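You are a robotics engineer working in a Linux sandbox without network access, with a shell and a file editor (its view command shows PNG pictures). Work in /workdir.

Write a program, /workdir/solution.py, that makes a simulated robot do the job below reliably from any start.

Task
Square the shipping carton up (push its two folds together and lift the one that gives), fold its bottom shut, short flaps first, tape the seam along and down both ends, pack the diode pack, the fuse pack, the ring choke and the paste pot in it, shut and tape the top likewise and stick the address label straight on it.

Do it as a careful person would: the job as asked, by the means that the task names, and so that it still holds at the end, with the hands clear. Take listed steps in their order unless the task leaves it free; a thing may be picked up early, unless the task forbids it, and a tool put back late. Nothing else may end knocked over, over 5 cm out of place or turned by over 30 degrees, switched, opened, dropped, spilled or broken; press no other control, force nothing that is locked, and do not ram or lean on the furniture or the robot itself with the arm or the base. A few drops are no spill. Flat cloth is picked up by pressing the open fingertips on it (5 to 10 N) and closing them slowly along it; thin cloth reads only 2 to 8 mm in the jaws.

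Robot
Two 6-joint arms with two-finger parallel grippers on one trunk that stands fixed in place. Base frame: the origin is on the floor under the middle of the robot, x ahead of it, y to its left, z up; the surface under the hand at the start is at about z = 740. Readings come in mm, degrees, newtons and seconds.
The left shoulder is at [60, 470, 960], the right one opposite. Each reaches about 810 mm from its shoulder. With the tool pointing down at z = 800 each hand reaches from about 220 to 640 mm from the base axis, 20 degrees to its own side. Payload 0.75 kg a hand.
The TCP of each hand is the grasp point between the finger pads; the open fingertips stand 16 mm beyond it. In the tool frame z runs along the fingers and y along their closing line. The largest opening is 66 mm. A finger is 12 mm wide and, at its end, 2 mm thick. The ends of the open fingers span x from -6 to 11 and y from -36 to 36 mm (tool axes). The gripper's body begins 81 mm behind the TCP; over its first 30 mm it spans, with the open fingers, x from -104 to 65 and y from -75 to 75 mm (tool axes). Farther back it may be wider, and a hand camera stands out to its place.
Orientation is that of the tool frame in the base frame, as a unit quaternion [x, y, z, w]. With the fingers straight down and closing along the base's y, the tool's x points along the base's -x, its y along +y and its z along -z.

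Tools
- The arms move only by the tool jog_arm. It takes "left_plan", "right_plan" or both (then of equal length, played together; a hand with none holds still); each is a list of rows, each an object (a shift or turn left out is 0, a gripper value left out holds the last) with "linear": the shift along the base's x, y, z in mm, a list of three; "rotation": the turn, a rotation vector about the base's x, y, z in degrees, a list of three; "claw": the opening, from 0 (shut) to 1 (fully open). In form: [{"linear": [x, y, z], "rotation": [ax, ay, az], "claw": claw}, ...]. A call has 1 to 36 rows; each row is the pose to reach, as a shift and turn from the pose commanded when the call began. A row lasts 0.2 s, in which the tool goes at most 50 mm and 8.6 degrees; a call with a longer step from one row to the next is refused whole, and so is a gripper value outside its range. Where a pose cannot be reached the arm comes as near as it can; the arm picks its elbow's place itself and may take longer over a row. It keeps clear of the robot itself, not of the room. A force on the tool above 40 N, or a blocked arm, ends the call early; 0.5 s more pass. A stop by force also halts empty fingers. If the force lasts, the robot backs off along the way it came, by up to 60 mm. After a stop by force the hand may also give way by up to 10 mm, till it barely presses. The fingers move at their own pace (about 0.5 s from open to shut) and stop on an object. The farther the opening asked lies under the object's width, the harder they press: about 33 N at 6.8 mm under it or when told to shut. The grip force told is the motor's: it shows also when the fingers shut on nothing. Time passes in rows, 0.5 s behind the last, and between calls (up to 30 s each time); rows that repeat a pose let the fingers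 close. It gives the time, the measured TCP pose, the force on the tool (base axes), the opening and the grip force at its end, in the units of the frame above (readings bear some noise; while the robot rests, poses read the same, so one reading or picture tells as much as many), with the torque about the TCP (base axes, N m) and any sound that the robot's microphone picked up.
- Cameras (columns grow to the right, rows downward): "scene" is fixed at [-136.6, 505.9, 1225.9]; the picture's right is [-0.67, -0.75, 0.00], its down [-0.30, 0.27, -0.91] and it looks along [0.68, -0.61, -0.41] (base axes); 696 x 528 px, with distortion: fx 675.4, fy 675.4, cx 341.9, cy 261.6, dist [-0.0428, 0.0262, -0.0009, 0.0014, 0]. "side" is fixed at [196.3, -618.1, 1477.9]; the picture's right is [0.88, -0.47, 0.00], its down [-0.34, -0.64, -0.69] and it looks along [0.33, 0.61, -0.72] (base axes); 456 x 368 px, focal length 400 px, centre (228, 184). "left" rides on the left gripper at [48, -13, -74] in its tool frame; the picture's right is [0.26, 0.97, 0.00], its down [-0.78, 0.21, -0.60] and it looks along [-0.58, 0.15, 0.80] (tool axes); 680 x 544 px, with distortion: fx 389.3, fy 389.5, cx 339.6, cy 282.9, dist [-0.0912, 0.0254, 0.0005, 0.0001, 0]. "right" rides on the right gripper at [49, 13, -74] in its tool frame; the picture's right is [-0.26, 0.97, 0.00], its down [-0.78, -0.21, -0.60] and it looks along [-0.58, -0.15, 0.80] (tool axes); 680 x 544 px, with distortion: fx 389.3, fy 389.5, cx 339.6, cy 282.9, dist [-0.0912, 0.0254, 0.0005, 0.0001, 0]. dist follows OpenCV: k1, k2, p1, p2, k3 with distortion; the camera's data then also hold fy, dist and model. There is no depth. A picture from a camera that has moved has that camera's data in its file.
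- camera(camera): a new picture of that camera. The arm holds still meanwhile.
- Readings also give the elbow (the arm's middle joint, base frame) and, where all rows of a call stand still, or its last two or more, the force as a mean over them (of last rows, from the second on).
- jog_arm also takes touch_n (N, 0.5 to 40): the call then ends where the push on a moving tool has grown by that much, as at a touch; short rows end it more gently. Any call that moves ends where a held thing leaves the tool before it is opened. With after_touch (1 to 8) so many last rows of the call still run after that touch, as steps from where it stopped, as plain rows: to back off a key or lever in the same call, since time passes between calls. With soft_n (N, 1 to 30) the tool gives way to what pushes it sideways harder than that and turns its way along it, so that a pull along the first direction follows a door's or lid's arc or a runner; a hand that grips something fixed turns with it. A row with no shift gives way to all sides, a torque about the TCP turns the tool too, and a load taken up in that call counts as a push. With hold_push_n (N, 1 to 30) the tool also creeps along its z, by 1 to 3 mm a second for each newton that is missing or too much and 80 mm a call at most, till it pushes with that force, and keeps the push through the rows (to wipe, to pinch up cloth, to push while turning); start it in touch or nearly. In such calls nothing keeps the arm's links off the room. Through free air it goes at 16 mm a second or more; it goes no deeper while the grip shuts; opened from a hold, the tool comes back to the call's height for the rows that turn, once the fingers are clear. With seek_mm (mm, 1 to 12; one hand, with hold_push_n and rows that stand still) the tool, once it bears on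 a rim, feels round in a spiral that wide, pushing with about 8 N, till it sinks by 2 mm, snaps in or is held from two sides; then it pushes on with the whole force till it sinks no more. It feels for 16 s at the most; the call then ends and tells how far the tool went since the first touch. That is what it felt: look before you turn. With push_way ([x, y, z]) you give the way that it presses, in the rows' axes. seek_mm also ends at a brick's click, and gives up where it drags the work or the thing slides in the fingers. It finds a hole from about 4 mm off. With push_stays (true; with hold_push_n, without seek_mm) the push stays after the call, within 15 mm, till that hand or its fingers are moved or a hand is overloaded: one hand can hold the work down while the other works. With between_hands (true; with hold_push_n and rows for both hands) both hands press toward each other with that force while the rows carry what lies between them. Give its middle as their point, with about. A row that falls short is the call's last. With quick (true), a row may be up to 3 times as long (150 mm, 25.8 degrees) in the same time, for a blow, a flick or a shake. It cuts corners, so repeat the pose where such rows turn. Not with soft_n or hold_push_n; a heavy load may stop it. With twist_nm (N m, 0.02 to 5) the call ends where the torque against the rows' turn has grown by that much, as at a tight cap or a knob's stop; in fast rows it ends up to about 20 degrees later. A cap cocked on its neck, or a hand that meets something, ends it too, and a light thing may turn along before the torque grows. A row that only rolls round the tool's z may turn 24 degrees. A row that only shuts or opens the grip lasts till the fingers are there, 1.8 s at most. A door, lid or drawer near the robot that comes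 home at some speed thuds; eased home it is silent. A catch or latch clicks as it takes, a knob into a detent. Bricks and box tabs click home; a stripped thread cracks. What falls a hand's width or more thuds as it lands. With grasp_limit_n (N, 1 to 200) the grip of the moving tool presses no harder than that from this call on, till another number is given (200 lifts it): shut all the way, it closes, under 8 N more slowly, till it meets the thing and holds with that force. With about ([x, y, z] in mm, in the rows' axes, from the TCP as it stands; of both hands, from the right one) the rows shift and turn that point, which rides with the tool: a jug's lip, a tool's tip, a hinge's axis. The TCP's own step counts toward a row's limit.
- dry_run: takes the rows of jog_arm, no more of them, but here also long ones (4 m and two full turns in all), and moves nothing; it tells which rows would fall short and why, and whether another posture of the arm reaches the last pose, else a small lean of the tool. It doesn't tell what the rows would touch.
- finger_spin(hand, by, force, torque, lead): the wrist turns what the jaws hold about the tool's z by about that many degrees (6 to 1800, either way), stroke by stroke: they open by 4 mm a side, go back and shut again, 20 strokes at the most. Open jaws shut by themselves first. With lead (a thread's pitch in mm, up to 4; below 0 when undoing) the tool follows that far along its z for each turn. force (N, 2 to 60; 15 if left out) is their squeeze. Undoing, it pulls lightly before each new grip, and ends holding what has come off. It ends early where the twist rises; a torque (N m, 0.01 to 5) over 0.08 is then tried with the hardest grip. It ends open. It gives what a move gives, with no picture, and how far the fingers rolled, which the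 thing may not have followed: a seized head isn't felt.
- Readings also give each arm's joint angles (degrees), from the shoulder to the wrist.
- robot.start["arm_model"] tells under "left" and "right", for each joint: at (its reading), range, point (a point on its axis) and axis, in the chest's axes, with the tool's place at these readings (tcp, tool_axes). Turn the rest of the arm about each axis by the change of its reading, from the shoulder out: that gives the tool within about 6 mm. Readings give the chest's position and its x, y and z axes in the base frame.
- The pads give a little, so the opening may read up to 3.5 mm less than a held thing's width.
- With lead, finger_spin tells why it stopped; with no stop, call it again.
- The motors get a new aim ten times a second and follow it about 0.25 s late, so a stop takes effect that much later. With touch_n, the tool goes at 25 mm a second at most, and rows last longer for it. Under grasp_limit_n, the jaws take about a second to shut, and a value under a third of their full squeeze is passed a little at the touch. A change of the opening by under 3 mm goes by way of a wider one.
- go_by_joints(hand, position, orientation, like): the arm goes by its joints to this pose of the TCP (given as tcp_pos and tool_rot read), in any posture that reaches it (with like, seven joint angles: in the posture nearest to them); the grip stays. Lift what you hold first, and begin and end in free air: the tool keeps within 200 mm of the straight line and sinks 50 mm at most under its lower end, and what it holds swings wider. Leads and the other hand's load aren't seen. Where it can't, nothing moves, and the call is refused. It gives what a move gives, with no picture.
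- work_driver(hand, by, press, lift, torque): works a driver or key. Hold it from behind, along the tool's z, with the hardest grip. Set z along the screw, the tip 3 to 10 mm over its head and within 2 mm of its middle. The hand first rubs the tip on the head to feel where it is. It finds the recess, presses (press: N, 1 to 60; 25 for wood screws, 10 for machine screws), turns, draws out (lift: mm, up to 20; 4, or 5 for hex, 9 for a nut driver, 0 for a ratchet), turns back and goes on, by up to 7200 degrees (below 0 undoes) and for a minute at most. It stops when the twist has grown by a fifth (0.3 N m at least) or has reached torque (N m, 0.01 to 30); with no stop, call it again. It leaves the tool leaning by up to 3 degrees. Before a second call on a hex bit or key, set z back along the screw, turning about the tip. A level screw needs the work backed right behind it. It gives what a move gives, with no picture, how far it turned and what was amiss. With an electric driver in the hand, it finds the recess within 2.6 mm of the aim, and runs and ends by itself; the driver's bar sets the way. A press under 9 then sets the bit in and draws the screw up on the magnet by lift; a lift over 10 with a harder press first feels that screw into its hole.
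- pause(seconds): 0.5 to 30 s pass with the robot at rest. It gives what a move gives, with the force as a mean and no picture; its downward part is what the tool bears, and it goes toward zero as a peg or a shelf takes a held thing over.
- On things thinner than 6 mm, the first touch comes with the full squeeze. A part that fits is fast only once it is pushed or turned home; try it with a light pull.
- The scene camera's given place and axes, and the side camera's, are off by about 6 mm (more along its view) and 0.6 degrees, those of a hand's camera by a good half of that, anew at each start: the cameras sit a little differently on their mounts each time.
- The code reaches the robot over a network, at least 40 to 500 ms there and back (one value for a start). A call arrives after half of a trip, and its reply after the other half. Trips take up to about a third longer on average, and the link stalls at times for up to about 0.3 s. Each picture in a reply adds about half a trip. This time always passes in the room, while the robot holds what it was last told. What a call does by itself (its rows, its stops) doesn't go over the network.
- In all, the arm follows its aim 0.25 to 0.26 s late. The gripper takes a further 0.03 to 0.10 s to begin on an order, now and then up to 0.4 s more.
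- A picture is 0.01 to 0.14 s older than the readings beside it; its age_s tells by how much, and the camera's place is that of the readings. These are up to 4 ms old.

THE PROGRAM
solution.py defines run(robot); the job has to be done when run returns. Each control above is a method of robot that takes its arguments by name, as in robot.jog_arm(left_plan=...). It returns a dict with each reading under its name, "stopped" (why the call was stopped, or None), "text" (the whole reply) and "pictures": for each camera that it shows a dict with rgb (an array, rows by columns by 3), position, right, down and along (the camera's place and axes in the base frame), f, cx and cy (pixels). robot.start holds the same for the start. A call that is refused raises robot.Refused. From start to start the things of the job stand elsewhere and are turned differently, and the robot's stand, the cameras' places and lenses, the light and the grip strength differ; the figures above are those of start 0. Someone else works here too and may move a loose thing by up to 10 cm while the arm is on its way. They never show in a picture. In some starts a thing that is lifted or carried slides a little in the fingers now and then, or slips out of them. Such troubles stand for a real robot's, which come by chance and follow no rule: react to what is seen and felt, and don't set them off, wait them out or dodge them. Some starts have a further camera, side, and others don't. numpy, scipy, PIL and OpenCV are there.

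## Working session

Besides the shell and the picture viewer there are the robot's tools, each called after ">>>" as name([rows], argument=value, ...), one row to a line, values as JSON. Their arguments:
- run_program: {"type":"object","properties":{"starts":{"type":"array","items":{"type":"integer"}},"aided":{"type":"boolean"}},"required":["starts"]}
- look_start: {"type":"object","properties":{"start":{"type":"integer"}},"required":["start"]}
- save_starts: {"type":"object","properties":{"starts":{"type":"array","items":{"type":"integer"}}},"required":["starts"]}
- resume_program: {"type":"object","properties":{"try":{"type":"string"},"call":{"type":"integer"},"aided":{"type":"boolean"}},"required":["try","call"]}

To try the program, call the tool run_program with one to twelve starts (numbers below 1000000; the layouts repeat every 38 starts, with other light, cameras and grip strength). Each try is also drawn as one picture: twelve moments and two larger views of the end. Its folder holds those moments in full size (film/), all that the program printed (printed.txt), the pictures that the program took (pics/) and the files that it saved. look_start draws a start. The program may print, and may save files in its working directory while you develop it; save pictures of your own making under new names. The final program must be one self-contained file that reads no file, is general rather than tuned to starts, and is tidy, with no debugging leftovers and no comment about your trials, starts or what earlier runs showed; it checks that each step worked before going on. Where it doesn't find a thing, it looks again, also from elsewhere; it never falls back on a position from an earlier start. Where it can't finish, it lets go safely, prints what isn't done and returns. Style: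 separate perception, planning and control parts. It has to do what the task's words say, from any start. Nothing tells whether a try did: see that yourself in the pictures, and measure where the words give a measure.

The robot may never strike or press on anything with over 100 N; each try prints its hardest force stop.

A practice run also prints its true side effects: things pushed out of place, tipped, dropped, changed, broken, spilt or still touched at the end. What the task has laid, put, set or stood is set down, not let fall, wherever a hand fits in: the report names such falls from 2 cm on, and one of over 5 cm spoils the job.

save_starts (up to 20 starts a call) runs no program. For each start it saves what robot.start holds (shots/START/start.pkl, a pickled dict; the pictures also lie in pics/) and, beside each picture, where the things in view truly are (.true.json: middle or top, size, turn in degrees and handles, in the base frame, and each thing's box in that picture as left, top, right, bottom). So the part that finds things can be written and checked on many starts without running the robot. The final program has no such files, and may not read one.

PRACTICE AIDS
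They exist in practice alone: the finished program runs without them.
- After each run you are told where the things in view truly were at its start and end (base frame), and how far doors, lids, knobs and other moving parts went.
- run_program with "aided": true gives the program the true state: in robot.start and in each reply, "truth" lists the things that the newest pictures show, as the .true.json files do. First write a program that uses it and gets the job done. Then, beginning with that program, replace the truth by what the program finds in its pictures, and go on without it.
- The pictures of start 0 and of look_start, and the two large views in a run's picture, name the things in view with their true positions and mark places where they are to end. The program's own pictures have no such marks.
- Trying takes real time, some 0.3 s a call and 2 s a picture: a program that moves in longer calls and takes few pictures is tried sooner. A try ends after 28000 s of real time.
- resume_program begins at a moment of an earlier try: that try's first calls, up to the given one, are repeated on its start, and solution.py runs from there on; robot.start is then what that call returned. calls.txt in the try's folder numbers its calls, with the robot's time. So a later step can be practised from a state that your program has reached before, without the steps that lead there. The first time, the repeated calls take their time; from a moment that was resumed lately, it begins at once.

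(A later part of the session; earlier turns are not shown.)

```bash
cd /workdir && sed -n 340,660p prog/d_stages.py
```

```text
    if start.standing == goal.standing:
        return best_slide(scene, start, goal)
    way = carry_way(scene, start, goal)
    return passage(scene, way[1::2]), way


def reaching_scores(scene, start, goal):
    """How safely the carton gets from one place to another."""
    if goal is not start and start.pinchable:
        score, way = best_way(scene, start, goal)
        yield score
        yield plan_pinch(scene, way).score
    elif goal is not start and start.skew > 45:
        yield plan_carry(scene, start, goal).score
    elif goal is not start:
        yield best_slide(scene, start, goal)[0]


# ---- Folding. Flap 0 or 3 is the right hand's, flap 1 or 2 the left's.

SHORT_FLAP, LONG_FLAP = {'right': 0, 'left': 1}, {'right': 3, 'left': 2}


def on_flap(carton, index, radius=50):
    """The fingertip on the outside of a flap at any angle; the stance's azimuth counts from the wall's normal."""
    level = carton.walls()[index][0][:3, :3]
    hinged = functools.cache(functools.partial(carton.flap, index))

    def tool(stance, angle, out):
        flap = hinged(angle)
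        return touching(level @ stance, apply(flap, (BOARD + out, 0, radius)), flap[:3, 0])
    return tool


def plan_short_flaps(scene, carton):
    samples = [(0, 20), (0, 0), (45, 0), (90, 0), (130, 0), (60, 0)]
    cartons = [replace(carton, up=(angle, angle, 0, 0)) for angle, _ in samples]
    return plan_hands(scene, samples, cartons, *(Wish(hand, on_flap(carton, SHORT_FLAP[hand]),
                                                      stances((0, -30, 30), (25, 20, 32, 40))) for hand in HANDS))


def short_flap_scores(scene, carton):
    yield clearance(scene, [carton]).min()
    yield plan_short_flaps(scene, carton).score


def plan_first_long_flap(scene, carton):
    """The right fingers, spread, hold both short flaps down while the left hand folds its long flap."""
    fold = on_flap(carton, LONG_FLAP['left'])

    def spreader(stance, angle, out, height):
        return carton.frame @ with_tip_at(stance, np.array([0, -20 - sin(8) * max(height - 47, 0), height]))

    samples = [(0, 20, 130), (0, 0, 22), (45, 0, 22), (90, 0, 22), (90, 0, 130)]
    return plan_hands(scene, samples, None, Wish('right', spreader, stances((-90,), (8,), (180,)), 50, standoff=0),
                      Wish('left', lambda stance, angle, out, height: fold(stance, angle, out),
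                           stances((10, -10, 30, 50), (47, 54, 40), (180, 150, -150, 120, -120, 0))))


def plan_second_long_flap(scene, carton, left):
    """The right hand folds its long flap while the left, at the pose left, keeps the other one down."""
    samples = [(0, 20), (0, 0), (45, 0), (90, 0), (45, 0)]
    cartons = [replace(carton, up=(90, 90, 90, angle)) for angle, _ in samples]
    return plan_hands(scene, samples, cartons, Wish('left', lambda *_: left, [(0, None)], standoff=0),
                      Wish('right', on_flap(carton, LONG_FLAP['right'], 56), stances((0, -25, 25), (35, 28, 42))))


# ---- Taping. The roller runs toward the robot; a station is its place along the seam, its height
# above the top, and the gun's tilt toward the way it runs.

GUN_GRIP = pose(axes_from(-Z, -X), (-193, 32, -11))
NOSE = np.array([(ROLLER * cos(a), ROLLER * sin(a), -GUN_HALF) for a in range(0, 360, 10)])


def gun_on_nose(table, foot, yaw, pitch):
    """The gun with its handle raised by pitch and its roller on the bench."""
    rotation = rot_z(yaw) @ rot_y(pitch)
    return pose(rotation, np.append((foot + GUN_HALF * rotation[:, 2])[:2], table - (NOSE @ rotation.T)[:, 2].min()))


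def plan_raising(scene, gun):
    """The gun would pivot in the jaws if lifted level, so it is drawn up on its nose; the tool takes the share of that way."""
    def tool(value, share):
        foot, yaw = value
        drawn = np.interp(share, (0.07, 0.75), (0, 1))
        return gun_on_nose(scene.table, (1 - drawn) * gun[:3, 3] + drawn * foot,
                           yaw_of(gun) + drawn * (yaw - yaw_of(gun)), 90 * share) @ GUN_GRIP

    options = [(np.linalg.norm((x, y) - gun[:2, 3]) / 60 + abs(yaw + 90) / 15, (np.array([x, y, 0]), yaw))
               for x in (400, 450, 500) for y in (-380, -430, -480, -530) for yaw in (-90, -110, -70)]
    load = moved_balls(inverse(GUN_GRIP), GUN_BALLS[GUN_BALLS[:, 0] < -60])
    return plan_hands(replace(scene, gun=None), [(share,) for share in (0, 0.25, 0.5, 0.75, 1)], None,
                      Wish('right', tool, options, 30, 54, load, 0), touched=('table',))


def seam_frame(carton):
    return carton.frame @ flat_pose(0, 0, OUTER[2], 180)


def gun_at(carton, along, height, tilt):
    return seam_frame(carton) @ pose(rot_z(90) @ rot_y(90) @ rot_z(tilt), (along, 0, height))


def gun_wrench(tool, force):
    """What the hand has to bear for the gun's weight and for a force at its roller."""
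    gun, tcp, weight = tool @ inverse(GUN_GRIP), tool[:3, 3], GUN_WEIGHT * Z
    moment = np.cross(gun[:3, 3] - tcp, force) + np.cross(apply(gun, GUN_MIDDLE) - tcp, weight)
    return np.append(force + 1.4 * weight, moment / 1000)


def roller_force(tool, moment, way):
    """How hard the roller presses that way, told by the moment about the fingers, which reads truest."""
    idle, loaded = (gun_wrench(tool, force)[3:] @ tool[:3, 2] for force in (0 * way, way))
    return (-moment @ tool[:3, 2] - idle) / (loaded - idle)


def gun_way(scene, start, goal, load):
    """Poses for straight moves, on which the gun keeps hanging as it does."""
    def tool(corners_, leg, share):
        return blend(corners_[leg], corners_[leg + 1], share)

    top = max(start[2, 3], goal[2, 3])
    options = [(rise / 30 + abs(late - 0.5) * 2, (start, shifted(via, Z * (top + rise - via[2, 3])), goal)) for rise in (0, 40, 80)
               for late in (0, 0.5, 1) for via in (blend(start, goal, late), pose(blend(start, goal, 0.5)[:3, :3], (start[0, 3], goal[1, 3], 0)),
                                                   pose(blend(start, goal, 0.5)[:3, :3], (goal[0, 3], start[1, 3], 0)))]
    samples = [(0, 0.33), (0, 0.67), (0, 1), (1, 0.33), (1, 0.67)]
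    _, best = Reach('right', scene.blocks(), gap=22, load=load, elbow=54).best(tool, samples, options)
    return [best(0, 1), goal]


def plan_taping(scene, carton):
    """The right hand's tool takes a station and the share of the last tilt; the left one presses and braces."""
    def right(last_tilt, along, height, share, aside=0):
        return shifted(gun_at(carton, along, height, 5 + share * (last_tilt - 5)) @ GUN_GRIP, -aside * carton.frame[:3, 1])

    stations = [(-140, -40, 0, 110), (-135, -40, 0), (-112, 24, 0), (-5, 13, 0), (94, 13, 0.1), (118, 20, 1),
                (131, 8, 1), (116, -46, 1), (150, -30, 0.3), (170, 60, 0.1)]
    gun = Wish('right', right, [(0, 64), (3, 58), (6, 52)], 22, LOADED_ELBOW, moved_balls(inverse(GUN_GRIP), GUN_BALLS), 0)
    return plan_hands(replace(scene, gun=None), stations, None, gun, touched=('carton',))


def plan_pressing(scene, carton, taping, bracing):
    """The left hand straddles the seam until the tape holds, then braces the carton beside the seam."""
    spot, gap = ((-10, 52), 0) if bracing else ((-52, 0), FULL_GAP)
    stations = [(-5, 13, 0), (45, 13, 0.05), (94, 13, 0.1), (116, -46, 1)] if bracing else [(-112, 24, 0), (-5, 13, 0)]

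    def left(stance, *_):
        return carton.frame @ touching(stance, np.append(spot, OUTER[2]), Z)

    options = stances((90, 70, 110), (45, 38, 52), (180, 120, -120, 0)) if bracing else stances((140, 125, 160), (38, 30, 46), (180, 0))
    gun = Wish('right', lambda _, *station: taping.tools['right'](*station), [(0, None)], 22,
               load=moved_balls(inverse(GUN_GRIP), GUN_BALLS), standoff=0)
    return plan_hands(replace(scene, gun=None), stations, [replace(carton, up=SHUT)] * len(stations), gun, Wish('left', left, options, gap))


def plan_shutting(scene, carton, left):
    """The right hand straddles the seam and shuts both long flaps, so that the left one can take the pose left."""
    def right(stance, height):
        return carton.frame @ touching(stance, np.array([58, 0, OUTER[2] + height]), Z)

    return plan_hands(scene, [(0,), (70,)], None, Wish('left', lambda *_: left, [(0, None)], FULL_GAP, standoff=0),
                      Wish('right', right, stances((0, 180), (0, 10, 20), (0, 180)), FULL_GAP, standoff=0))


def taping_scores(scene, carton):
    taping = plan_taping(scene, carton)
    yield taping.score
    for bracing in (True, False):
        pressing = plan_pressing(scene, carton, taping, bracing)
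        yield pressing.score + 4
    yield plan_shutting(scene, carton, pressing.tools['left']()).score + 4


def long_flap_scores(scene, carton):
    yield clearance(scene, [carton]).min()
    yield from taping_scores(scene, carton)
    first = plan_first_long_flap(scene, carton)
    yield first.score
    yield plan_second_long_flap(scene, carton, first.tools['left'](90, 0, 0)).score


# ---- Packing. The left hand brings each good from the tray to a spot on the bench; the right one,
# which can lean so as to pass between the flaps, puts it in. A good's frame has x along its length.

SLOTS = {'diode pack': (32, 26), 'ring choke': (22, -43), 'fuse pack': (-32, 36), 'paste pot': (-37, -43)}
PACKING_LEAN = 30


def grip_of(name, lean, roll, height, offset=0):
    """The tool in the good's frame: jaws level and across it, the wrist leaning toward +x, the tip at that height."""
    middle = (height + GOODS[name][2]) / 2
    return with_tip_at(leaning(0, lean, roll), np.array([offset - (middle - height) * sin(lean) / cos(lean), 0, height]))


def turned_goods(name, frame):
    """The frames that look alike to the hand."""
    return [frame @ flat_pose(0, 0, 0, yaw) for yaw in range(0, 360, 20 if name in ROUND else 180)]


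def plan_taking(scene, hand, name, frame, grips):
    """The tool takes a height above the good. Jaws may come in askew, as the good turns into them."""
    def tool(value, height):
        return shifted(value[0], height * Z)

    if not grips:
        return Plan(-99, {}), None
    askew = [(0, WORLD)] if name in ROUND else [(abs(yaw) / 4 + abs(tilt) / 3, pose(rot_z(yaw) @ rot_x(tilt)))
                                                for yaw in (0, -12, 12) for tilt in (0, -12, 12, -22, 22)]
    centre = pose(None, GOODS[name][2] / 2 * Z)
    options = [(cost + extra, (turned @ centre @ twist @ inverse(centre) @ grip, grip)) for cost, grip in grips
               for turned in turned_goods(name, frame) for extra, twist in askew]
    others = replace(scene, goods={other: place for other, place in scene.goods.items() if other != name})
    touched = ('table',) + ('tray',) * (scene.tray is not None)
    plan = plan_hands(others, [(0,), (50,)], None, Wish(hand, tool, options, taking_gap(name)), touched=touched)
    return plan, plan.tools[hand].args[0][1]


def taking_gap(name):
    return min(GOODS[name][1] + 20, FULL_GAP) if name in GOODS else 20


def handover_spots(scene, name):
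    """Frames on the bench with room for a good and for the right hand that takes it, each with a cost."""
    spots = [(abs(y + 90) / 100, flat_pose(x, y, scene.table, toward_shoulder('left', np.array([x, y, 0])) + swing))
             for x in (scene.edge[0, 3] + 65, 400, 460, 520) for y in (-20, -60, -100, -140, -180) for swing in (0, -25)]
    frames, blocks = np.array([frame for _, frame in spots]), scene.blocks('table', name)
    reach = Reach('right', blocks, gap=FULL_GAP)
    grip = packing_grip('ring choke')
    room = np.maximum(*(reach.margins((frames @ turned @ grip)[:, None]) for turned in (WORLD, flat_pose(0, 0, 0, 180))))
    return list(itertools.compress(spots, (room > 10) & (block_gaps(frames[:, None, :3, 3], 0, blocks) > 55)))


def plan_handover(scene, name, grips, hand='left'):
    """Where a hand sets a thing down; the tool takes a height above that place."""
    def tool(value, height):
        return shifted(value, height * Z)

    options = [(cost + extra, frame @ turned @ grip) for cost, frame in handover_spots(scene, name) for extra, grip in grips
               for turned in (WORLD, flat_pose(0, 0, 0, 180))[:1 + (hand == 'right' or name == 'label')]]
    if not options:
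        return Plan(-99, {})
    return plan_hands(scene, [(0,), (50,)], None, Wish(hand, tool, options, FULL_GAP), touched=('table',))


def handover_grips(scene, name):
    """The left hand's grips on a good, each with a cost that also tells how well it can then be set down."""
    grips = [grip_of(name, lean, roll, 4 if name == 'ring choke' else 8) for lean in (18, 26, 34, 42, 50) for roll in (0, 180)]
    scores = [plan_handover(scene, name, [(0, grip)]).score for grip in grips]
    return [(max(ENOUGH - score, 0) + index / 4, grip) for index, (score, grip) in enumerate(zip(scores, grips)) if score > 0]


def packing_grip(name):
    """High on the good and toward its outer end, so that the gripper's body just passes over the long flap."""
    return grip_of(name, PACKING_LEAN, 0, 6 if name == 'ring choke' else 13, abs(SLOTS[name][1]) - 43)


def slot_of(carton, name):
    along, across = SLOTS[name]
    return carton.frame @ flat_pose(along, across, -SHORT_HINGE, -90 * np.sign(across))


def plan_placing(scene, carton, name):
    """The hand enters steeply and near the middle, and leans over once its camera is between the flaps.

    The tool takes the height above the slot.
    """
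    along, across = SLOTS[name]
    grip, tilt = packing_grip(name), (abs(along) - 14) / 2

    def tool(_, height):
        steeper, inward, nearer = (np.interp(height, (0, 16, 36), shares) for shares in ((0, 6, 12), (0, 4, 8), (0, 0, 0.5)))
        rotation = rot_y(-np.sign(along) * tilt * (1 - nearer)) @ rot_z(-90 * np.sign(across))
        floor = -SHORT_HINGE + 4 + GOODS[name][1] / 2 * sin(tilt)
        tip = apply(pose(rotation, (along * (1 - nearer), across - np.sign(across) * inward, floor + height)) @ grip, FINGERTIP)
        return carton.frame @ with_tip_at(rotation @ rot_y(-steeper) @ grip[:3, :3], tip)

    return plan_hands(replace(scene, goods={}), [(170,), (36,), (0,)], None, Wish('right', tool, [(0, None)], FULL_GAP, standoff=0))


def packing_scores(scene, carton, names):
    yield clearance(scene, [carton]).min()
    for name in names:
        yield plan_placing(scene, carton, name).score
    yield plan_handover(replace(scene, carton=carton), 'diode pack', [(0, grip_of('diode pack', 34, roll, 8)) for roll in (0, 180)]).score


# ---- Labelling. A label's frame has x from its free end toward its far end.

def label_grip(frame, along, height, tilt):
    return frame @ with_tip_at(axes_from((cos(tilt), 0, -sin(tilt)), Y), np.array([along, 0, height]))


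def plan_peeling(scene):
    tool = label_grip(scene.label, 15 - LABEL_SIZE[0] / 2, 3, 50)
    return plan_hands(scene, [()], None, Wish('left', lambda _: tool, [(0, None)], 26), touched=('label', 'feeder'))


def label_place(carton):
    return carton.frame @ pose(None, (0, 20, OUTER[2]))


def plan_laying(scene, carton):
    """The left hand lays the label down as it hangs; the right one dabs it. Each takes its own spot."""
    place = label_place(carton)

    def right(stance, _, spot):
        return touching(stance, apply(place, spot), Z)

    samples = [((-20, 110, 40), (70, -70, 60)), ((-34, 35, 36), (70, -70, 60)), ((-42, 7, 35), (40, 0, 0)),
               ((-75, 14, 35), (40, 0, 0)), ((-110, 70, 35), (0, 0, 0))]
    return plan_hands(scene, samples, [carton] * 5, Wish('left', lambda _, station, spot: label_grip(place, *station), [(0, None)], 10, standoff=0),
                      Wish('right', right, stances((-130, -100, -70), (25, 15, 35))))


def labelling_scores(scene, carton):
    yield clearance(scene, [carton]).min()
    yield plan_laying(scene, carton).score
```

```bash
cd /workdir && cat prog/c_perception.py
```

```text
from b_models import *


# ======================================================================================
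# Perception: the hand cameras' pictures, their calibration, and models fitted to colours
# ======================================================================================

FOCAL, CENTRE, PICTURE = 365.0, np.array([340.0, 283.0]), (680, 544)


class View:
    """A hand camera's picture, freed of distortion, with the pixels that the arms may hide."""

    def __init__(self, hand, picture, readings, frame, arms):
        self.hand, self.readings, self.frame = hand, readings, frame
        lens = np.array([[picture['f'], 0, picture['cx']], [0, picture.get('fy', picture['f']), picture['cy']], [0, 0, 1]])
        ideal = np.array([[FOCAL, 0, CENTRE[0]], [0, FOCAL, CENTRE[1]], [0, 0, 1]])
        maps = cv2.initUndistortRectifyMap(lens, np.array(picture.get('dist', np.zeros(5)), float), None, ideal, PICTURE, cv2.CV_32FC1)
        self.rgb = cv2.remap(picture['rgb'], *maps, cv2.INTER_LINEAR, borderMode=cv2.BORDER_REPLICATE)
        inside = cv2.remap(np.ones(picture['rgb'].shape[:2], np.uint8), *maps, cv2.INTER_NEAREST)
        dark = cv2.dilate((cv2.blur(self.rgb, (3, 3)).max(-1) < 75).astype(np.uint8), np.ones((5, 5), np.uint8))
        self.seen = inside > (dark & self.covered(arms))
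        red, green, blue = cv2.split(np.log(cv2.GaussianBlur(self.rgb, (0, 0), 0.7).astype(np.float32) + 4))
        self.tints, self.light = np.dstack([red - green, blue - green]), green

    def covered(self, balls):
        """The mask of the pixels in front of which the balls lie."""
        mask = np.zeros(PICTURE[::-1], np.uint8)
        for centre, radius in zip(apply(inverse(self.frame), balls[:, :3]), balls[:, 3]):
            if centre[2] > radius + 25 and np.abs(centre[:2]).max() < 2 * centre[2]:
                pixel = CENTRE + FOCAL * centre[:2] / centre[2]
                cv2.circle(mask, tuple(pixel.astype(int)), int(FOCAL * (radius + 6) * np.linalg.norm(centre) / centre[2] ** 2), 1, -1)
        return mask

    def balance(self, table_tint):
        """From here on colours and brightness are told against the bench mat's."""
        self.tints -= table_tint
        mat = self.seen & (self.like((0, 0), 0.08) > 0.5)
        self.light -= np.percentile(self.light[mat], 60) if mat.sum() > 2000 else 5.0
        return self

    def like(self, tint, radius):
        """For each pixel, from 0 to 1, whether it has that tint."""
        distance = np.hypot(self.tints[..., 0] - tint[0], self.tints[..., 1] - tint[1])
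        return np.clip(0.5 + 2 * (1 - distance / radius), 0, 1)

    def above(self, light):
        return np.clip(0.5 + (self.light - light) / 0.2, 0, 1)

    def project(self, points):
        local = (np.asarray(points, float) - self.frame[:3, 3]) @ self.frame[:3, :3]
        return CENTRE + FOCAL * local[..., :2] / np.maximum(local[..., 2:], 20)

    def rays(self, pixels):
        flat = (np.asarray(pixels, float) - CENTRE) / FOCAL
        rays = np.concatenate([flat, np.ones(flat.shape[:-1] + (1,))], -1) @ self.frame[:3, :3].T
        return rays / np.linalg.norm(rays, axis=-1, keepdims=True)


def find_tracks(views):
    """Spots that several pictures show. For each sighting: the spot's number, the view's, and the pixel."""
    sift, matcher = cv2.SIFT_create(1200, contrastThreshold=0.025, enable_precise_upscale=True), cv2.BFMatcher()
    pixels, looks = [], []
    for view in views:
        mask = cv2.erode(view.seen.astype(np.uint8), np.ones((15, 15), np.uint8))
        spots, described = sift.detectAndCompute(cv2.cvtColor(view.rgb, cv2.COLOR_RGB2GRAY), mask)
        pixels.append(np.array([spot.pt for spot in spots]).reshape(-1, 2))
        looks.append(np.sqrt(described / described.sum(1, keepdims=True)) if len(spots) > 10 else None)
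    starts = np.cumsum([0] + [len(found) for found in pixels])
    pairs = []
    for a, b in itertools.combinations([k for k, look in enumerate(looks) if look is not None], 2):
        matches = np.array([(best.queryIdx, best.trainIdx) for best, second in matcher.knnMatch(looks[a], looks[b], 2)
                            if best.distance < 0.78 * second.distance], int).reshape(-1, 2)
        normal = np.cross(views[a].rays(pixels[a][matches[:, 0]]), unit(views[b].frame[:3, 3] - views[a].frame[:3, 3]))
        matches = matches[np.abs((normal * views[b].rays(pixels[b][matches[:, 1]])).sum(1)) < sin(14)]
        if len(matches) >= 12:
            _, agree = cv2.findEssentialMat(pixels[a][matches[:, 0]], pixels[b][matches[:, 1]], FOCAL, tuple(CENTRE),
                                            cv2.USAC_ACCURATE, 0.999, 1.2)
            if agree is not None and agree.sum() >= 11:
                pairs.append(matches[agree[:, 0] > 0] + starts[[a, b]])
    if not pairs:
        raise Trouble('the pictures share no features')
    pairs = np.vstack(pairs)
    _, spot = connected_components(coo_matrix((np.ones(len(pairs)), pairs.T), (starts[-1],) * 2), directed=False)
    owner = np.repeat(np.arange(len(views)), np.diff(starts))
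    single = np.unique(np.column_stack([spot, owner]), axis=0, return_index=True)[1]
    kept = single[np.bincount(spot[single])[spot[single]] >= 3]
    return np.unique(spot[kept], return_inverse=True)[1], owner[kept], np.vstack(pixels)[kept]


def calibrate(views):
    """Adjusts each arm's joint offsets and camera mount until all the pictures agree.

    Returns offsets and mount by hand, the spots that were found, and the error left in the angles.
    """
    spot, owner, pixels = find_tracks(views)
    count = spot.max() + 1
    prior = np.tile((0.5, 0.5, 0.5, 3, 3, 3, 0.35, 0.35, 0.35, 2.5, 2.5, 2.5), 2) ** -2.0
    values = np.zeros((2, 12))

    def summed(terms):
        total = np.zeros((count,) + terms.shape[1:])
        np.add.at(total, spot, terms)
        return total

    def result():
        return {hand: (row[:6].copy(), MOUNT[hand] @ pose(from_rotvec(row[6:9]), row[9:])) for hand, row in zip(HANDS, values)}

    rays = np.array([views[k].rays(pixel) for k, pixel in zip(owner, pixels)])
    across = np.eye(3) - rays[:, :, None] * rays[:, None, :]
    origins = np.array([view.frame[:3, 3] for view in views])[owner] + 400 * rays
    across += 0.002 * np.eye(3)
    points = np.linalg.solve(summed(across), summed(across @ origins[..., None]))[..., 0]
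    for width in (40, 25, 16, 10, 6, 4, 3, 2, 1.5, 1, 1, 0.8, 0.8, 0.8):
        errors, by_point, by_value = np.zeros((len(spot), 2)), np.zeros((len(spot), 2, 3)), np.zeros((len(spot), 2, 24))
        for k, view in enumerate(views):
            offsets, mount = result()[view.hand]
            view.frame = forward(view.hand, view.readings + offsets) @ mount
            mine, rotation = owner == k, view.frame[:3, :3]
            seen = points[spot[mine]]
            errors[mine] = pixels[mine] - view.project(seen)
            local = apply(inverse(view.frame), seen)
            depth = np.maximum(local[:, 2], 50)[:, None, None]
            by_point[mine] = FOCAL / depth * (rotation.T[:2] - local[:, :2, None] / depth * rotation[:, 2])
            pivots, axes, _ = joint_axes(view.hand, view.readings + offsets)
            pivots, axes = np.vstack([pivots] + [view.frame[:3, 3]] * 3), np.vstack([axes, rotation.T])
            motion = np.concatenate([np.radians(np.cross(axes, seen[:, None] - pivots)),
                                     np.broadcast_to(rotation.T, (len(seen), 3, 3))], 1)
            first = 12 * HANDS.index(view.hand)
            by_value[mine, :, first:first + 12] = -by_point[mine] @ motion.transpose(0, 2, 1)
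        misses = np.linalg.norm(errors, axis=1)
        weights = (1 / (width * (1 + (misses / width) ** 2)) ** 2)[:, None, None]
        point_rows, value_rows = (np.swapaxes(by * weights, 1, 2) for by in (by_point, by_value))
        loose = np.linalg.inv(summed(point_rows @ by_point) + 1e-6 * np.eye(3))
        coupling, pull = summed(value_rows @ by_point), summed(point_rows @ errors[..., None])
        normal = (value_rows @ by_value).sum(0) - (coupling @ loose @ coupling.transpose(0, 2, 1)).sum(0) + np.diag(prior)
        step = np.linalg.solve(normal, (value_rows @ errors[..., None]).sum(0)[:, 0]
                               - (coupling @ loose @ pull).sum(0)[:, 0] - prior * values.ravel())
        values += step.reshape(2, 12)
        points += (loose @ (pull - coupling.transpose(0, 2, 1) @ step[:, None]))[..., 0].clip(-60, 60)
    doubt = np.sqrt(np.diag(np.linalg.inv(normal))).reshape(2, 12)[:, :6].max()
    return result(), points[summed(1.0 * (misses < 1.2)) >= 3], doubt if np.mean(misses < 1.2) > 0.6 else np.inf


def table_tint(views):
    tints = np.vstack([view.tints[view.seen & (view.light > 4)][::11] for view in views])
    greenness = -tints[:, 0] - 0.3 * tints[:, 1]
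    return np.median(tints[(greenness > np.percentile(greenness, 92) - 0.08)], axis=0)


def find_card(spots, table):
    """A block for the leaning instruction card, from the spots that lie in its plane."""
    spots = spots[(spots[:, 2] > table + 25) & (np.abs(spots[:, 0] - 760) < 200)]
    rng = np.random.default_rng(0)
    trials = [(a, unit(np.cross(b - a, c - a) + 1e-9)) for a, b, c in rng.choice(spots, (300, 3))]
    members = [np.abs((spots - point) @ normal) < 3 for point, normal in trials if 0.3 < abs(normal[2]) < 0.7]
    printed = spots[max(members, key=np.sum)]
    normal = np.linalg.svd(printed - printed.mean(0), full_matrices=False)[2][2]
    frame = pose(axes_from(normal * np.sign(normal[2]), Z), printed.mean(0))
    across = np.percentile(apply(inverse(frame), printed)[:, 1], (0.5, 99.5))
    foot = (table - frame[2, 3]) / frame[2, 0]
    spare = max((420 - np.ptp(across)) / 2, 0) + 15
    return [block(frame, (foot - 20, across[0] - spare, -40), (foot + 305, across[1] + spare, 0))]


# Each colour function tells for each pixel whether it speaks for the thing (1) or against it (-1).
BOARD_TINT, TAPE_TINT, RED_TINT, GREY_TINT = (0.39, -0.27), (0.62, -0.74), (1.2, -0.03), (0.16, 0.1)
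DIODE_TINT, FUSE_TINT = (-0.6, 0.75), (1.15, -0.85)


def board_colour(view):
    unsure = np.maximum(view.like(TAPE_TINT, 0.35), view.like(RED_TINT, 0.5))
    return np.minimum(2 * view.like(BOARD_TINT, 0.23) - 1 + unsure, 1) * view.above(-1.6)


def red_colour(view):
    return 2 * view.like(RED_TINT, 0.6) * view.above(-2.2) - 1


def paper(view):
    return view.like((0.2, 0.05), 0.13) * view.above(0.12)


def label_colour(view):
    return 2 * cv2.morphologyEx(paper(view), cv2.MORPH_CLOSE, np.ones((7, 7), np.uint8)) - 1


def dark_colour(view):
    return view.like(GREY_TINT, 0.11) * (1 - view.above(-0.3)) - view.like((0, 0), 0.09)


def bench_colour(view):
    unsure = np.maximum.reduce([view.like(BOARD_TINT, 0.15), view.like(TAPE_TINT, 0.35), view.like(RED_TINT, 0.6)])
    return 2 * view.like((0, 0), 0.1) * view.above(-1) - 1 + unsure


def tape_colour(view):
    return 2 * view.like(TAPE_TINT, 0.3) - 1


def pack_colour(tint):
    def colour(view):
        own = view.like(tint, 0.62) * view.above(-2.2)
        close = cv2.dilate(cv2.erode(own, np.ones((3, 3), np.uint8)), np.ones((45, 45), np.uint8))
        printed = np.maximum(own, paper(view) * close)
        return 2 * cv2.morphologyEx(printed, cv2.MORPH_CLOSE, np.ones((7, 7), np.uint8)) - 1
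    return colour


def choke_colour(view):
    wire = view.like((0.55, -1.25), 0.8) * view.above(-2.6) * (1 - view.like(FUSE_TINT, 0.3))
    return 2 * cv2.morphologyEx(wire, cv2.MORPH_CLOSE, np.ones((7, 7), np.uint8)) - 1


def pot_colour(view):
    """Grey, and lighter than the grey tray round it."""
    grey = view.like(GREY_TINT, 0.1) * view.seen
    around = cv2.blur(grey * np.clip(view.light + 1, -0.5, 0.5), (151, 151)) - 1
    return 2 * cv2.morphologyEx(grey * view.above(around + 0.23), cv2.MORPH_CLOSE, np.ones((9, 9), np.uint8)) - 1


def disc(centre, radius, heights):
    return np.array([(centre[0] + radius * cos(a), centre[1] + radius * sin(a), z) for a in range(0, 360, 20) for z in heights])


def brick(low, high):
    return corners(block(WORLD, low, high))


@dataclass
class Looks:
    """How a rigid thing shows: its colour, convex parts in its frame, and the height of its outline."""
    colour: object
    parts: list
    height: float
    period: int = 360
    good_fit: float = 0.5

    @property
    def centre(self):
        return np.append(np.mean([part[:, :2].mean(0) for part in self.parts], axis=0), 0)

    def centred(self):
        return replace(self, parts=[part - self.centre for part in self.parts])


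def pack_looks(name, tint):
    return Looks(pack_colour(tint), [corners(standing(WORLD, GOODS[name]))], GOODS[name][2] * 0.7, 180)


LOOKS = {'diode pack': pack_looks('diode pack', DIODE_TINT), 'fuse pack': pack_looks('fuse pack', FUSE_TINT),
         'ring choke': Looks(choke_colour, [disc((0, 0), 22, (3, 21))], 14, 10, 0.42),
         'paste pot': Looks(pot_colour, [disc((0, 0), 22.5, (6, 30))], 25, 10, 0.45),
         'label': Looks(label_colour, [corners(standing(WORLD, np.append(LABEL_SIZE, 0.3)))], 0, 180),
         'tray': Looks(dark_colour, [corners(standing(WORLD, TRAY_SIZE))], 8, 180),
         'gun': Looks(red_colour, [disc((-107, 59), 36.7, (23.5,)), brick((-296, 22, -14), (-167, 42, 13))], 15),
         'flat carton': Looks(board_colour, [corners(solid) for solid in flat_carton(WORLD).blocks()], 6, 180)}


def cover(view, parts):
    """A window of the picture and the mask, in it, of the convex parts."""
    outlines = [view.project(part) for part in parts]
    spread = np.vstack(outlines)
    low = np.clip(spread.min(0) - 12, 0, np.subtract(PICTURE, 1)).astype(int)
    high = np.clip(spread.max(0) + 12, low + 1, PICTURE).astype(int)
    mask = np.zeros((high - low)[::-1], np.uint8)
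    for outline in outlines:
        cv2.fillConvexPoly(mask, cv2.convexHull(((outline - low) * 8).astype(np.int32)), 1, cv2.LINE_8, 3)
    return np.s_[low[1]:high[1], low[0]:high[0]], mask


def fit(views, colour, shape, steps, rounds=6):
    """The values, sought from zero on, at which the parts shape(values) cover the colour best.

    Also returns how well they do: the agreement just inside and outside the outline, from -1 to 1.
    """
    maps = [(colour(view) * view.seen).astype(np.float32) for view in views]

    def score(values):
        parts = shape(values)
        covers = [cover(view, parts) for view in views]
        return sum(cv2.mean(votes[window], mask)[0] * cv2.countNonZero(mask) for votes, (window, mask) in zip(maps, covers))

    values, steps = np.zeros(len(steps)), np.array(steps, float)
    best = score(values)
    for _ in range(rounds):
        for _ in range(8):
            start = values
            for step in np.diag(steps)[steps > 0]:
                for trial in (values + step, values - step):
                    if (found := score(trial)) > best:
                        values, best = trial, found
                        break
            if values is start:
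                break
            if (found := score(2 * values - start)) > best:
                values, best = 2 * values - start, found
        steps /= 2
    inside, outside = [], []
    for view, votes in zip(views, maps):
        window, mask = cover(view, shape(values))
        rim, seen = np.ones((11, 11), np.uint8), view.seen[window]
        inside.append(votes[window][seen & (mask > cv2.erode(mask, rim))])
        outside.append(votes[window][seen & (mask < cv2.dilate(mask, rim))])
    inside, outside = np.concatenate(inside), np.concatenate(outside)
    return values, (inside.mean() - outside.mean()) / 2 if min(len(inside), len(outside)) > 250 else -1.0


def nudged(frame, values):
    """The frame shifted along x and y, turned about the vertical, and raised."""
    return pose(rot_z(values[2]) @ frame[:3, :3], frame[:3, 3] + (values[0], values[1], values[3] if len(values) > 3 else 0))


def search(views, looks, near, reach, swing):
    """The likeliest place within reach and swing of the frame near, from a map as seen from above."""
    cell, size = 4.0, max(np.abs(np.vstack(looks.parts)[:, :2]).max() * 1.42, 30) + 16
    half, border = int(size / cell), int((reach + size) / cell) + 1
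    grid = np.arange(-border, border + 1) * cell
    plane = near[:3, 3] + np.dstack([*np.meshgrid(grid, grid), np.full((len(grid),) * 2, looks.height)])
    votes = counts = 0
    for view in views:
        pixels = view.project(plane).astype(np.float32)
        votes = votes + cv2.remap((looks.colour(view) * view.seen).astype(np.float32), pixels, None, cv2.INTER_LINEAR)
        counts = counts + cv2.remap(view.seen.astype(np.float32), pixels, None, cv2.INTER_LINEAR)
    above = (votes / (counts + 0.3)).astype(np.float32)
    found = []
    for turned in np.arange(-min(swing, looks.period / 2), min(swing, looks.period / 2 - 1) + 1, 10):
        mask = np.zeros((2 * half + 1,) * 2, np.uint8)
        for part in looks.parts:
            outline = (part @ (rot_z(turned) @ near[:3, :3]).T)[:, :2] / cell + half
            cv2.fillConvexPoly(mask, cv2.convexHull(outline.round().astype(np.int32)), 1)
        rim = cv2.dilate(mask, np.ones((7, 7), np.uint8)) - mask
        match = cv2.matchTemplate(above, (mask / mask.sum() - 0.7 * rim / rim.sum()).astype(np.float32), cv2.TM_CCORR)
        _, best, _, corner = cv2.minMaxLoc(match)
        found.append((best, *(np.array(corner) + half - border) * cell, turned))
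    return nudged(near, max(found)[1:])


def locate(views, name, near, reach=130, swing=180, rise=0):
    """The frame of a rigid thing and how well it fits; with rise its height is measured too."""
    if not views:
        return near, -1.0
    looks, centre = LOOKS[name].centred(), pose(None, LOOKS[name].centre)
    start = search(views, looks, near @ centre, reach, swing) if reach else near @ centre
    values, quality = fit(views, looks.colour, lambda v: [apply(nudged(start, v), part) for part in looks.parts],
                          (6, 6, 4 * (looks.period > 10), rise), 5)
    return nudged(start, values) @ inverse(centre), quality


def giving_way(views, middle):
    """The flat carton's frame with x toward the fold that gives: the slots of its upper side lie nearer the other."""
    def light(along):
        slot = [(along, side * across, 11) for side in (-1, 1) for across in range(55, 111, 2)]
        lines = [np.concatenate([seen_values(view, view.light, apply(middle, np.add(slot, shift * X))) for view in views])
                 for shift in range(-6, 7)]
        return min(line.mean() if len(line) > 10 else np.nan for line in lines)
    return middle @ flat_pose(0, 0, 0, 180) if light(30) < light(-30) - 0.25 else middle


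def locate_carton(views, carton, flaps=()):
    """The carton as the views show it, and how well it fits; the named up flaps are measured too."""
    def changed(start, values):
        return replace(start, frame=nudged(start.frame, values[:3]),
                       up=tuple(np.clip(start.up + values[4:], -60, 92).tolist())).skewed(start.skew + values[3])

    def fitted(start, steps, rounds):
        values, quality = fit(views, board_colour, lambda v: [corners(solid) for solid in changed(start, v).blocks()], steps, rounds)
        return changed(start, values), quality

    rough, _ = fitted(carton, (32, 32, 8, 0, 0, 0, 0, 0), 3)
    return fitted(rough, (4, 4, 2, 8 * carton.loose, *(16 * (k in flaps) for k in range(4))), 5)


def shows_bench(view, edge):
    """For each pixel whether the front part of the bench lies behind it."""
    rays = view.rays(np.dstack(np.meshgrid(*map(np.arange, PICTURE)))) @ edge[:3, :3]
    camera = apply(inverse(edge), view.frame[:3, 3])
    inward = camera[0] + camera[2] * rays[..., 0] / np.maximum(-rays[..., 2], 1e-6)
    return (inward > 5) & (inward < 430)


def disagreement(view, carton, edge):
    """The share of the carton's image that shows the bench, or cardboard that reaches out of it on the bench."""
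    window, part = cover(view, [corners(solid) for solid in carton.blocks()])
    mask, margin = np.zeros(PICTURE[::-1], np.uint8), np.ones((25, 25), np.uint8)
    mask[window] = part
    votes = board_colour(view) * view.seen
    _, patches = cv2.connectedComponents(cv2.morphologyEx((votes > 0.5).astype(np.uint8), cv2.MORPH_OPEN, margin[:11, :11]))
    own = np.isin(patches, patches[(mask > 0) & (patches > 0)]) & shows_bench(view, edge)
    wrong = ((bench_colour(view) * view.seen > 0.5) & (cv2.erode(mask, margin) > 0)) | (own & (cv2.dilate(mask, margin) == 0))
    return wrong.sum() / (((mask > 0) & view.seen).sum() + 30000)


def find_edge(views, table):
    """A frame on the bench's near edge, with x pointing inward."""
    ends = np.array([(280, -650, table), (280, 250, table)])

    def parts(values):
        edge = ends + np.outer((values[0] + values[1], values[0] - values[1]), X)
        return [np.array([point + depth * X for point in pair for depth in (0, 330 - point[0])])
                for pair in itertools.pairwise(np.linspace(*edge, 7))]

    values, _ = fit(views, bench_colour, parts, (16, 8), 4)
    return flat_pose(280 + values[0], -200, table, atan2(values[1], 450))


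def seen_values(view, image, points):
    """The image's values at those of the points that the view sees."""
    pixels = view.project(points).round().astype(int)
    columns, rows = pixels[((pixels >= 0) & (pixels < PICTURE)).all(1)].T
    return image[rows, columns][view.seen[rows, columns]]


def share_of(views, colour, points):
    """In what share of the points, as far as the views see them, the colour shows."""
    votes = np.concatenate([seen_values(view, colour(view), points) for view in views])
    return np.mean(votes > 0) if len(votes) > len(points) / 4 else np.nan
```

```bash
cd /workdir && cat dev.py && cat build.py && cat t.sh o.sh ed.py && ./o.sh 66 0 | head -60
```

```text
import sys, pickle, glob, time, traceback, os
np.set_printoptions(precision=1, suppress=True, linewidth=200)
class Spy:
    """counts calls, keeps pictures and truth"""
    def __init__(s, robot): s.r=robot; s.start=robot.start; s.Refused=robot.Refused; s.n=0; s.truth={}; s.last=robot.start; s.note(robot.start)
    def note(s, rep):
        s.fresh={t['name'].replace('shipping carton','c'):t for t in rep.get('truth') or []}; s.truth.update(s.fresh); s.last=rep
    def __getattr__(s, name):
        def call(**kw):
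            rep=getattr(s.r,name)(**kw); s.n+=1; s.note(rep)
            extra=[l for l in rep['text'].split('\n') if not l.startswith(('stops so far','t:','left_','right_','chest','left joints','right joints'))]
            if extra and name!='camera' and extra!=['heard: rip']: print(s.n,'!!',extra)
            return rep
        return call
SHOTS=[]; SPY=None; STAGE=['']; TRACE=open('trace.txt','w',buffering=1) if 'runs' in os.getcwd() else None
def callers(): return '>'.join(f.name for f in traceback.extract_stack() if f.name not in('run','attempt','<module>','callers','picture','play','call','<listcomp>') and 'solution' in f.filename)
_init=View.__init__
def init(self,hand,picture,readings,frame,arms):
    _init(self,hand,picture,readings,frame,arms)
    p=dict(picture); p['jpg']=cv2.imencode('.png',p.pop('rgb'))[1]
    SHOTS.append(dict(n=SPY.n,stage=STAGE[0],cam=hand,pic=p,frame=frame,arms=arms,readings=readings,truth=dict(SPY.truth),fresh=list(SPY.fresh),tag=callers(),scene=pickle.dumps(plain(JOB.scene)),tint=JOB.rig[hand].tint))
View.__init__=init
_play=Rig.play
def play(self,rows,gaps=None,pushes=None):
    try: _play(self,rows,gaps,pushes)
    finally:
        if TRACE: print(SPY.n,f"t{SPY.last.get('t',0):.0f}",callers(),state(*rows),tr(),things(),file=TRACE)
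        if any(k in callers() for k in SETTINGS.get('snap',())) and 'settle' not in callers(): snap()
def snap():
    for cam in SETTINGS.get('cams',('side',)):
        try: cv2.imwrite(f'snap_{SPY.n:03d}_{cam}.png',SPY.camera(camera=cam)['pictures'][cam]['rgb'][...,::-1])
        except SPY.Refused: pass
def things():
    out=''
    for a in JOB.rig.arms.values():
        name=a.held[0] if a.held else 'gun' if a.hand=='right' and 'gun' in callers() else None
        t=SPY.fresh.get({'gun':'red tape gun','label':'address label'}.get(name,name))
        if t: out+=f" {name}:{np.array(t['centre'],int)}y{t['yaw']:.0f}t{t['tilt']} intool{apply(inverse(a.tool),t['centre']).round().astype(int)}"+(f" M{(a.moment@a.tool[:3,:3])[2]:.2f}" if name=='gun' else '')
    return out+(''.join(' '+l for l in SPY.last['text'].splitlines() if l.startswith('heard')))
Rig.play=play
def plain(x):
    if isinstance(x,(Arm,Rig,Scene,Job,Carton,Eyes)): return ('@',type(x).__name__,{k:plain(v) for k,v in vars(x).items() if k!='robot' and not(k in('scene','rig') and isinstance(x,(Rig,Eyes)))})
    if isinstance(x,dict): return {k:plain(v) for k,v in x.items()}
    if isinstance(x,tuple) and x and isinstance(x[0],Carton): return [plain(v) for v in x]
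    return x
def rich(x):
    if isinstance(x,tuple) and len(x)==3 and isinstance(x[0],str) and x[0]=='@':
        o=object.__new__(globals()[x[1]]); vars(o).update({k:rich(v) for k,v in x[2].items()}); return o
    if isinstance(x,dict): return {k:rich(v) for k,v in x.items()}
    if isinstance(x,list): return [rich(v) for v in x]
    return x
_trouble=Trouble.__init__
def _t(self,*a): _trouble(self,*a); self.where=f'{SPY.n if SPY else 0} {callers()}'
Trouble.__init__=_t
Trouble.__str__=lambda self: f'TROUBLE {self.args[0].args[0] if isinstance(self.args[0],Trouble) else self.args[0]} @ {self.where}'
def tr():
    T=SPY.fresh if SPY else {}
    c=T.get('c')
    return ' '.join(f"{''.join(w[0] for w in k.split()[1:])}={t['now']:.0f}" for k,t in sorted(T.items()) if 'now' in t and abs(t['now'])>1.4 and abs(t['now']-90)>3.5 and (k not in('c back wall','c right wall') or 'c left wall' not in T))+(f" c{np.array(c['centre'],int)}y{c['yaw']:.0f}t{c['tilt']}" if c else '')
def state(*hands):
    g=JOB.rig
    return ' '.join(f'|{h[0]} {apply(g[h].tool,FINGERTIP).round().astype(int)} e{(g[h].tool-g[h].goal)[:3,3].round().astype(int)} F{g[h].force.round().astype(int)} g{g[h].gap:.1f}/{SPY.last.get(h+"_grip_force",0):.0f}' for h in hands).replace('[ ','[').replace('  ',' ')
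def dbg(tag, *hands): print(SPY.n if SPY else '',tag,state(*hands),tr())
def mine():
    c=JOB.scene.carton
    return '' if c is None else f"mine{apply(c.frame,(0,-WIDTH/2-1.75,0)).round().astype(int)}y{yaw_of(c.frame):.0f} sk{c.skew:.0f} up{np.array(c.up,int)}"
_see=Eyes.see_carton
def see(self,*a,**k):
    was=mine(); v=_see(self,*a,**k); print(SPY.n,'  see',was,'->',mine(),'| true',tr()); return v
Eyes.see_carton=see
for _k in ('drag','draw','carry'):
    def _w(self,goal,*a,_f=getattr(Job,_k),_k=_k,**k):
        print(SPY.n,'  '+_k,goal.middle[:2].round(),round(yaw_of(goal.frame))); return _f(self,goal,*a,**k)
    setattr(Job,_k,_w)
TRIES=SETTINGS.get('tries',TRIES)
if os.path.exists('/workdir/patch.py'): exec(open('/workdir/patch.py').read())
def run(robot):
    global SPY, JOB
    sys.stdout=open('out.txt','w',buffering=1); SPY=Spy(robot); JOB=job=Job(SPY); first=0; states={}; t0=time.time()
    if 'resume' in SETTINGS:
        r,first=SETTINGS['resume']; n=os.getcwd().split('start')[-1]; states=pickle.load(open(f'/workdir/runs/{r:03d}_start{n}/states.pkl','rb'))
        SPY.n,was,SPY.truth=states[first]; was=rich(was); vars(job.scene).update(vars(was.scene))
        for h in HANDS: vars(job.rig[h]).update(vars(was.rig[h]))
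        vars(job.eyes).update(vars(was.eyes)); vars(job).update({k:v for k,v in vars(was).items() if k not in('rig','scene','eyes')}); job.rig.rng=was.rig.rng; job.rig.take(robot.start)
    try:
        for k,(name,stage) in list(enumerate(job.stages()))[first:SETTINGS.get('until',99)]:
            states[k]=pickle.loads(pickle.dumps((SPY.n,plain(job),SPY.truth))); STAGE[0]=k; print(f"== {k} {name} call {SPY.n} t{SPY.last.get('t',0):.0f} real {time.time()-t0:.0f}")
            try: job.attempt(stage) if not SETTINGS.get('once') else stage()
            except Trouble as e:
                if k not in SETTINGS.get('goon',()): raise
                print(SPY.n,'SKIPPED',repr(e)); job.give_up()
            states[k+1]=pickle.loads(pickle.dumps((SPY.n,plain(job),SPY.truth)))
            pickle.dump(states,open('states.pkl','wb'))
    except Exception as e: print(SPY.n,'FAILED',(repr(e),[f.name for f in traceback.extract_tb(e.__traceback__)[1:]]) if isinstance(e,Trouble) else traceback.format_exc(limit=-4))
    print(f"== end call {SPY.n} t{SPY.last.get('t',0):.0f} real {time.time()-t0:.0f} cpu {time.process_time():.0f}")
    pickle.dump(states,open('states.pkl','wb')); pickle.dump(SHOTS,open('shots.pkl','wb'))
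"""build.py [final] | [key=value ...]: writes solution.py; the dev form loads dev.py with those settings."""
import glob,re,sys
parts=[re.sub(r'^(from [a-z]_\w+ import \*\n)+\s*','',open(p).read()) for p in sorted(glob.glob('/workdir/prog/[a-z]_*.py'))]
code='\n\n'.join(parts)
open('/workdir/tmp/whole.py','w').write(code)
if sys.argv[1:]!=['final']:
    code+=f"\n\nSETTINGS = dict({', '.join(sys.argv[1:])})\n"+open('/workdir/dev.py').read()
open('/workdir/solution.py','w').write(code)
#!/bin/bash
# t.sh run start first last : compact trace
awk -v a=$3 -v b=$4 '$1>=a && $1<=b' /workdir/runs/$(printf %03d $1)_start$2/trace.txt | grep -v "${5:-NOTHING}" | sed -E 's/^([0-9]+) t[0-9]+ [a-z_]+>/\1 /; s/roll_tape>//; s/>move//; s/_w>//; s/gun:[^i]*t([0-9]+) in/t\1 /; s/\[ +/[/g; s/ +/ /g' | cut -c1-230
#!/bin/bash
# o.sh [run] : prints out.txt of all starts of the (last) run
r=${1:-$(ls /workdir/runs | grep -E '^[0-9]{3}_' | tail -1 | cut -c1-3)}
for d in /workdir/runs/$(printf %03d $((10#$r)))_start${2:-*}; do echo "##### $(basename $d)"; cut -c1-${W:-230} $d/out.txt; done
def sub(f,a,b):
    import glob
    f=glob.glob(f'/workdir/prog/{f}*.py')[0];s=open(f).read(); assert s.count(a)==1,(f,s.count(a),a); open(f,'w').write(s.replace(a,b))
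def between(f,a,b,new):
    """replaces from the text a up to (not including) the text b"""
    import glob
    f=glob.glob(f'/workdir/prog/{f}*.py')[0];s=open(f).read(); assert s.count(a)==1,(f,s.count(a),a); i=s.index(a); j=s.index(b,i+1) if b else len(s); open(f,'w').write(s[:i]+new+s[j:])
##### 066_start0
== 7 taping the bottom call 213 t558 real 0
225   see mine[ 409 -232  856]y-3 sk90 up[90 90 90 90] -> mine[ 405 -232  856]y-3 sk90 up[90 90 90 90] | true  c[ 399 -241  856]y-3t90
247 !! ['heard: rip, rip']
252 !! ['heard: rip, rip, rip']
253 !! ['heard: rip, rip, rip']
264 !! ['heard: rip, rip']
265 !! ['heard: rip, snap']
278   see mine[ 405 -232  856]y-3 sk90 up[90 90 90 90] -> mine[ 413 -235  856]y-2 sk90 up[90 90 92 92] | true  c[ 405 -242  856]y-2t90
== 8 turning the carton over call 278 t0 real 308
278   carry [ 414. -164.] -2
295   see mine[ 413 -235  844]y-2 sk90 up[90 90 90 90] -> mine[ 401 -227  844]y-32 sk90 up[90 90 90 90] | true  c[ 397 -234  843]y57t87
295   carry [ 440. -166.] 148
313   see mine[ 401 -227  789]y148 sk90 up[90 90 90 90] -> mine[ 400 -231  789]y150 sk90 up[90 90 90 90] | true btf=2 ftf=2 c[ 396 -238  787]y149t90
== 9 packing the diode pack call 313 t0 real 455
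313   draw [ 436. -244.] -10
327   see mine[ 424 -315  789]y-10 sk90 up[0 0 0 0] -> mine[ 419 -315  789]y-10 sk90 up[0 0 0 0] | true btf=2 c[ 418 -323  787]y169t90
370   see mine[ 419 -315  789]y-10 sk90 up[0 0 0 0] -> mine[ 418 -315  789]y-10 sk90 up[0 0 0 0] | true btf=2 c[ 418 -323  787]y169t90
== 10 packing the fuse pack call 372 t0 real 640
415   see mine[ 418 -315  789]y-10 sk90 up[0 0 0 0] -> mine[ 423 -317  789]y-9 sk90 up[0 0 0 0] | true  c[ 420 -324  787]y169t90
== 11 packing the ring choke call 417 t0 real 777
TROUBLE the ring choke was not found @ 445 pack>fetch_good>find_good>find>_t
451   see mine[ 423 -317  789]y-9 sk90 up[0 0 0 0] -> mine[ 424 -315  789]y-10 sk90 up[0 0 5 4] | true  c[ 420 -324  787]y169t90
TROUBLE the ring choke was not found @ 462 pack>fetch_good>find_good>find>_t
462 SKIPPED Trouble(Trouble('the ring choke was not found'))
== 12 packing the paste pot call 466 t1093 real 925
TROUBLE the paste pot is not where it was seen @ 477 pack>fetch_good>take>confirm>_t
483   see mine[ 424 -315  789]y-10 sk90 up[0 0 5 4] -> mine[ 421 -315  789]y-10 sk90 up[0 0 5 4] | true  c[ 420 -324  787]y169t90
TROUBLE the paste pot is not where it was seen @ 494 pack>fetch_good>take>confirm>_t
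500   see mine[ 421 -315  789]y-10 sk90 up[0 0 5 4] -> mine[ 422 -315  789]y-10 sk90 up[0 0 4 5] | true  c[ 420 -324  787]y169t90
543   see mine[ 422 -315  789]y-10 sk90 up[0 0 4 5] -> mine[ 422 -315  789]y-10 sk90 up[0 0 4 5] | true  c[ 421 -324  787]y169t90
== 13 folding the short top flaps call 545 t0 real 1140
545   draw [ 480. -120.] -70
TROUBLE the carton is not where it was seen @ 548 fold_short_flaps>bring>_w>draw>approach>confirm_carton>_t
554   see mine[ 422 -315  789]y-10 sk90 up[0 0 4 5] -> mine[ 422 -315  789]y-10 sk90 up[0 0 1 5] | true  c[ 421 -324  787]y169t90
554   draw [ 480. -120.] -70
TROUBLE the carton is not where it was seen @ 557 fold_short_flaps>bring>_w>draw>approach>confirm_carton>_t
563   see mine[ 422 -315  789]y-10 sk90 up[0 0 1 5] -> mine[ 422 -315  789]y-10 sk90 up[0 0 1 5] | true  c[ 421 -324  787]y169t90
563   draw [ 480. -120.] -70
575   see mine[ 413 -145  789]y-70 sk90 up[0 0 1 5] -> mine[ 414 -145  789]y-69 sk90 up[0 0 1 5] | true  c[ 411 -156  787]y109t90
591   see mine[ 414 -145  789]y-69 sk90 up[73 73  0  0] -> mine[ 413 -144  789]y-69 sk90 up[92 75  0  0] | true ltf=75 rtf=68 c[ 411 -155  787]y109t90
== 14 folding the long top flaps call 591 t0 real 1285
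591   draw [ 420. -146.] 0
607   see mine[ 420 -218  789]y0 sk90 up[73 73  0  0] -> mine[ 422 -221  789]y-1 sk90 up[73 73  0  0] | true ltf=75 rtf=68 c[ 421 -228  787]y177t90
634 !! ['stopped in row 5 (right hand): the force on the tool passed its limit at 41 N (the readings are from after the stop); the commanded pose is now the measured one']
TROUBLE stopped in row 5 (right hand): the force on the tool passed its limit at 41 N (the readings are from after the stop); the commanded pose is now the measured one @ 634 fold_long_flaps>fold_long_flap>move>_t
642   see mine[ 422 -221  789]y-1 sk90 up[90 90 90  0] -> mine[ 398 -284  789]y-3 sk90 up[90 90 92  0] | true btf=2 ltf=75 rtf=68 c[ 392 -291  787]y175t90
642   carry [ 420. -170.] -5
659   see mine[ 414 -241  789]y-5 sk90 up[90 90 92  0] -> mine[ 410 -243  789]y1 sk90 up[90 90 92  0] | true ltf=75 rtf=68 c[ 406 -250  787]y-180t90
695   see mine[ 410 -243  789]y1 sk90 up[88 88 52 52] -> mine[ 409 -244  789]y1 sk90 up[88 88 58 56] | true btf=52 ftf=53 c[ 404 -251  787]y180t90
== 15 taping the top call 695 t0 real 1589
695   carry [ 432. -148.] -4
715   see mine[ 427 -220  789]y-4 sk90 up[88 88 58 56] -> mine[ 428 -221  789]y1 sk90 up[88 88 58 56] | true btf=52 ftf=52 c[ 423 -229  787]y180t90
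728   see mine[ 428 -221  789]y1 sk90 up[90 90 90 90] -> mine[ 424 -222  789]y0 sk90 up[90 90 90 90] | true  c[ 423 -229  787]y180t90
747 !! ['heard: rip, rip']
748 !! ['heard: rip, rip']
753 !! ['heard: rip, rip']
754 !! ['heard: rip, rip']
762 !! ['heard: rip, snap, rip']
TROUBLE the tape tore @ 762 tape>roll_tape>lay>_t
```

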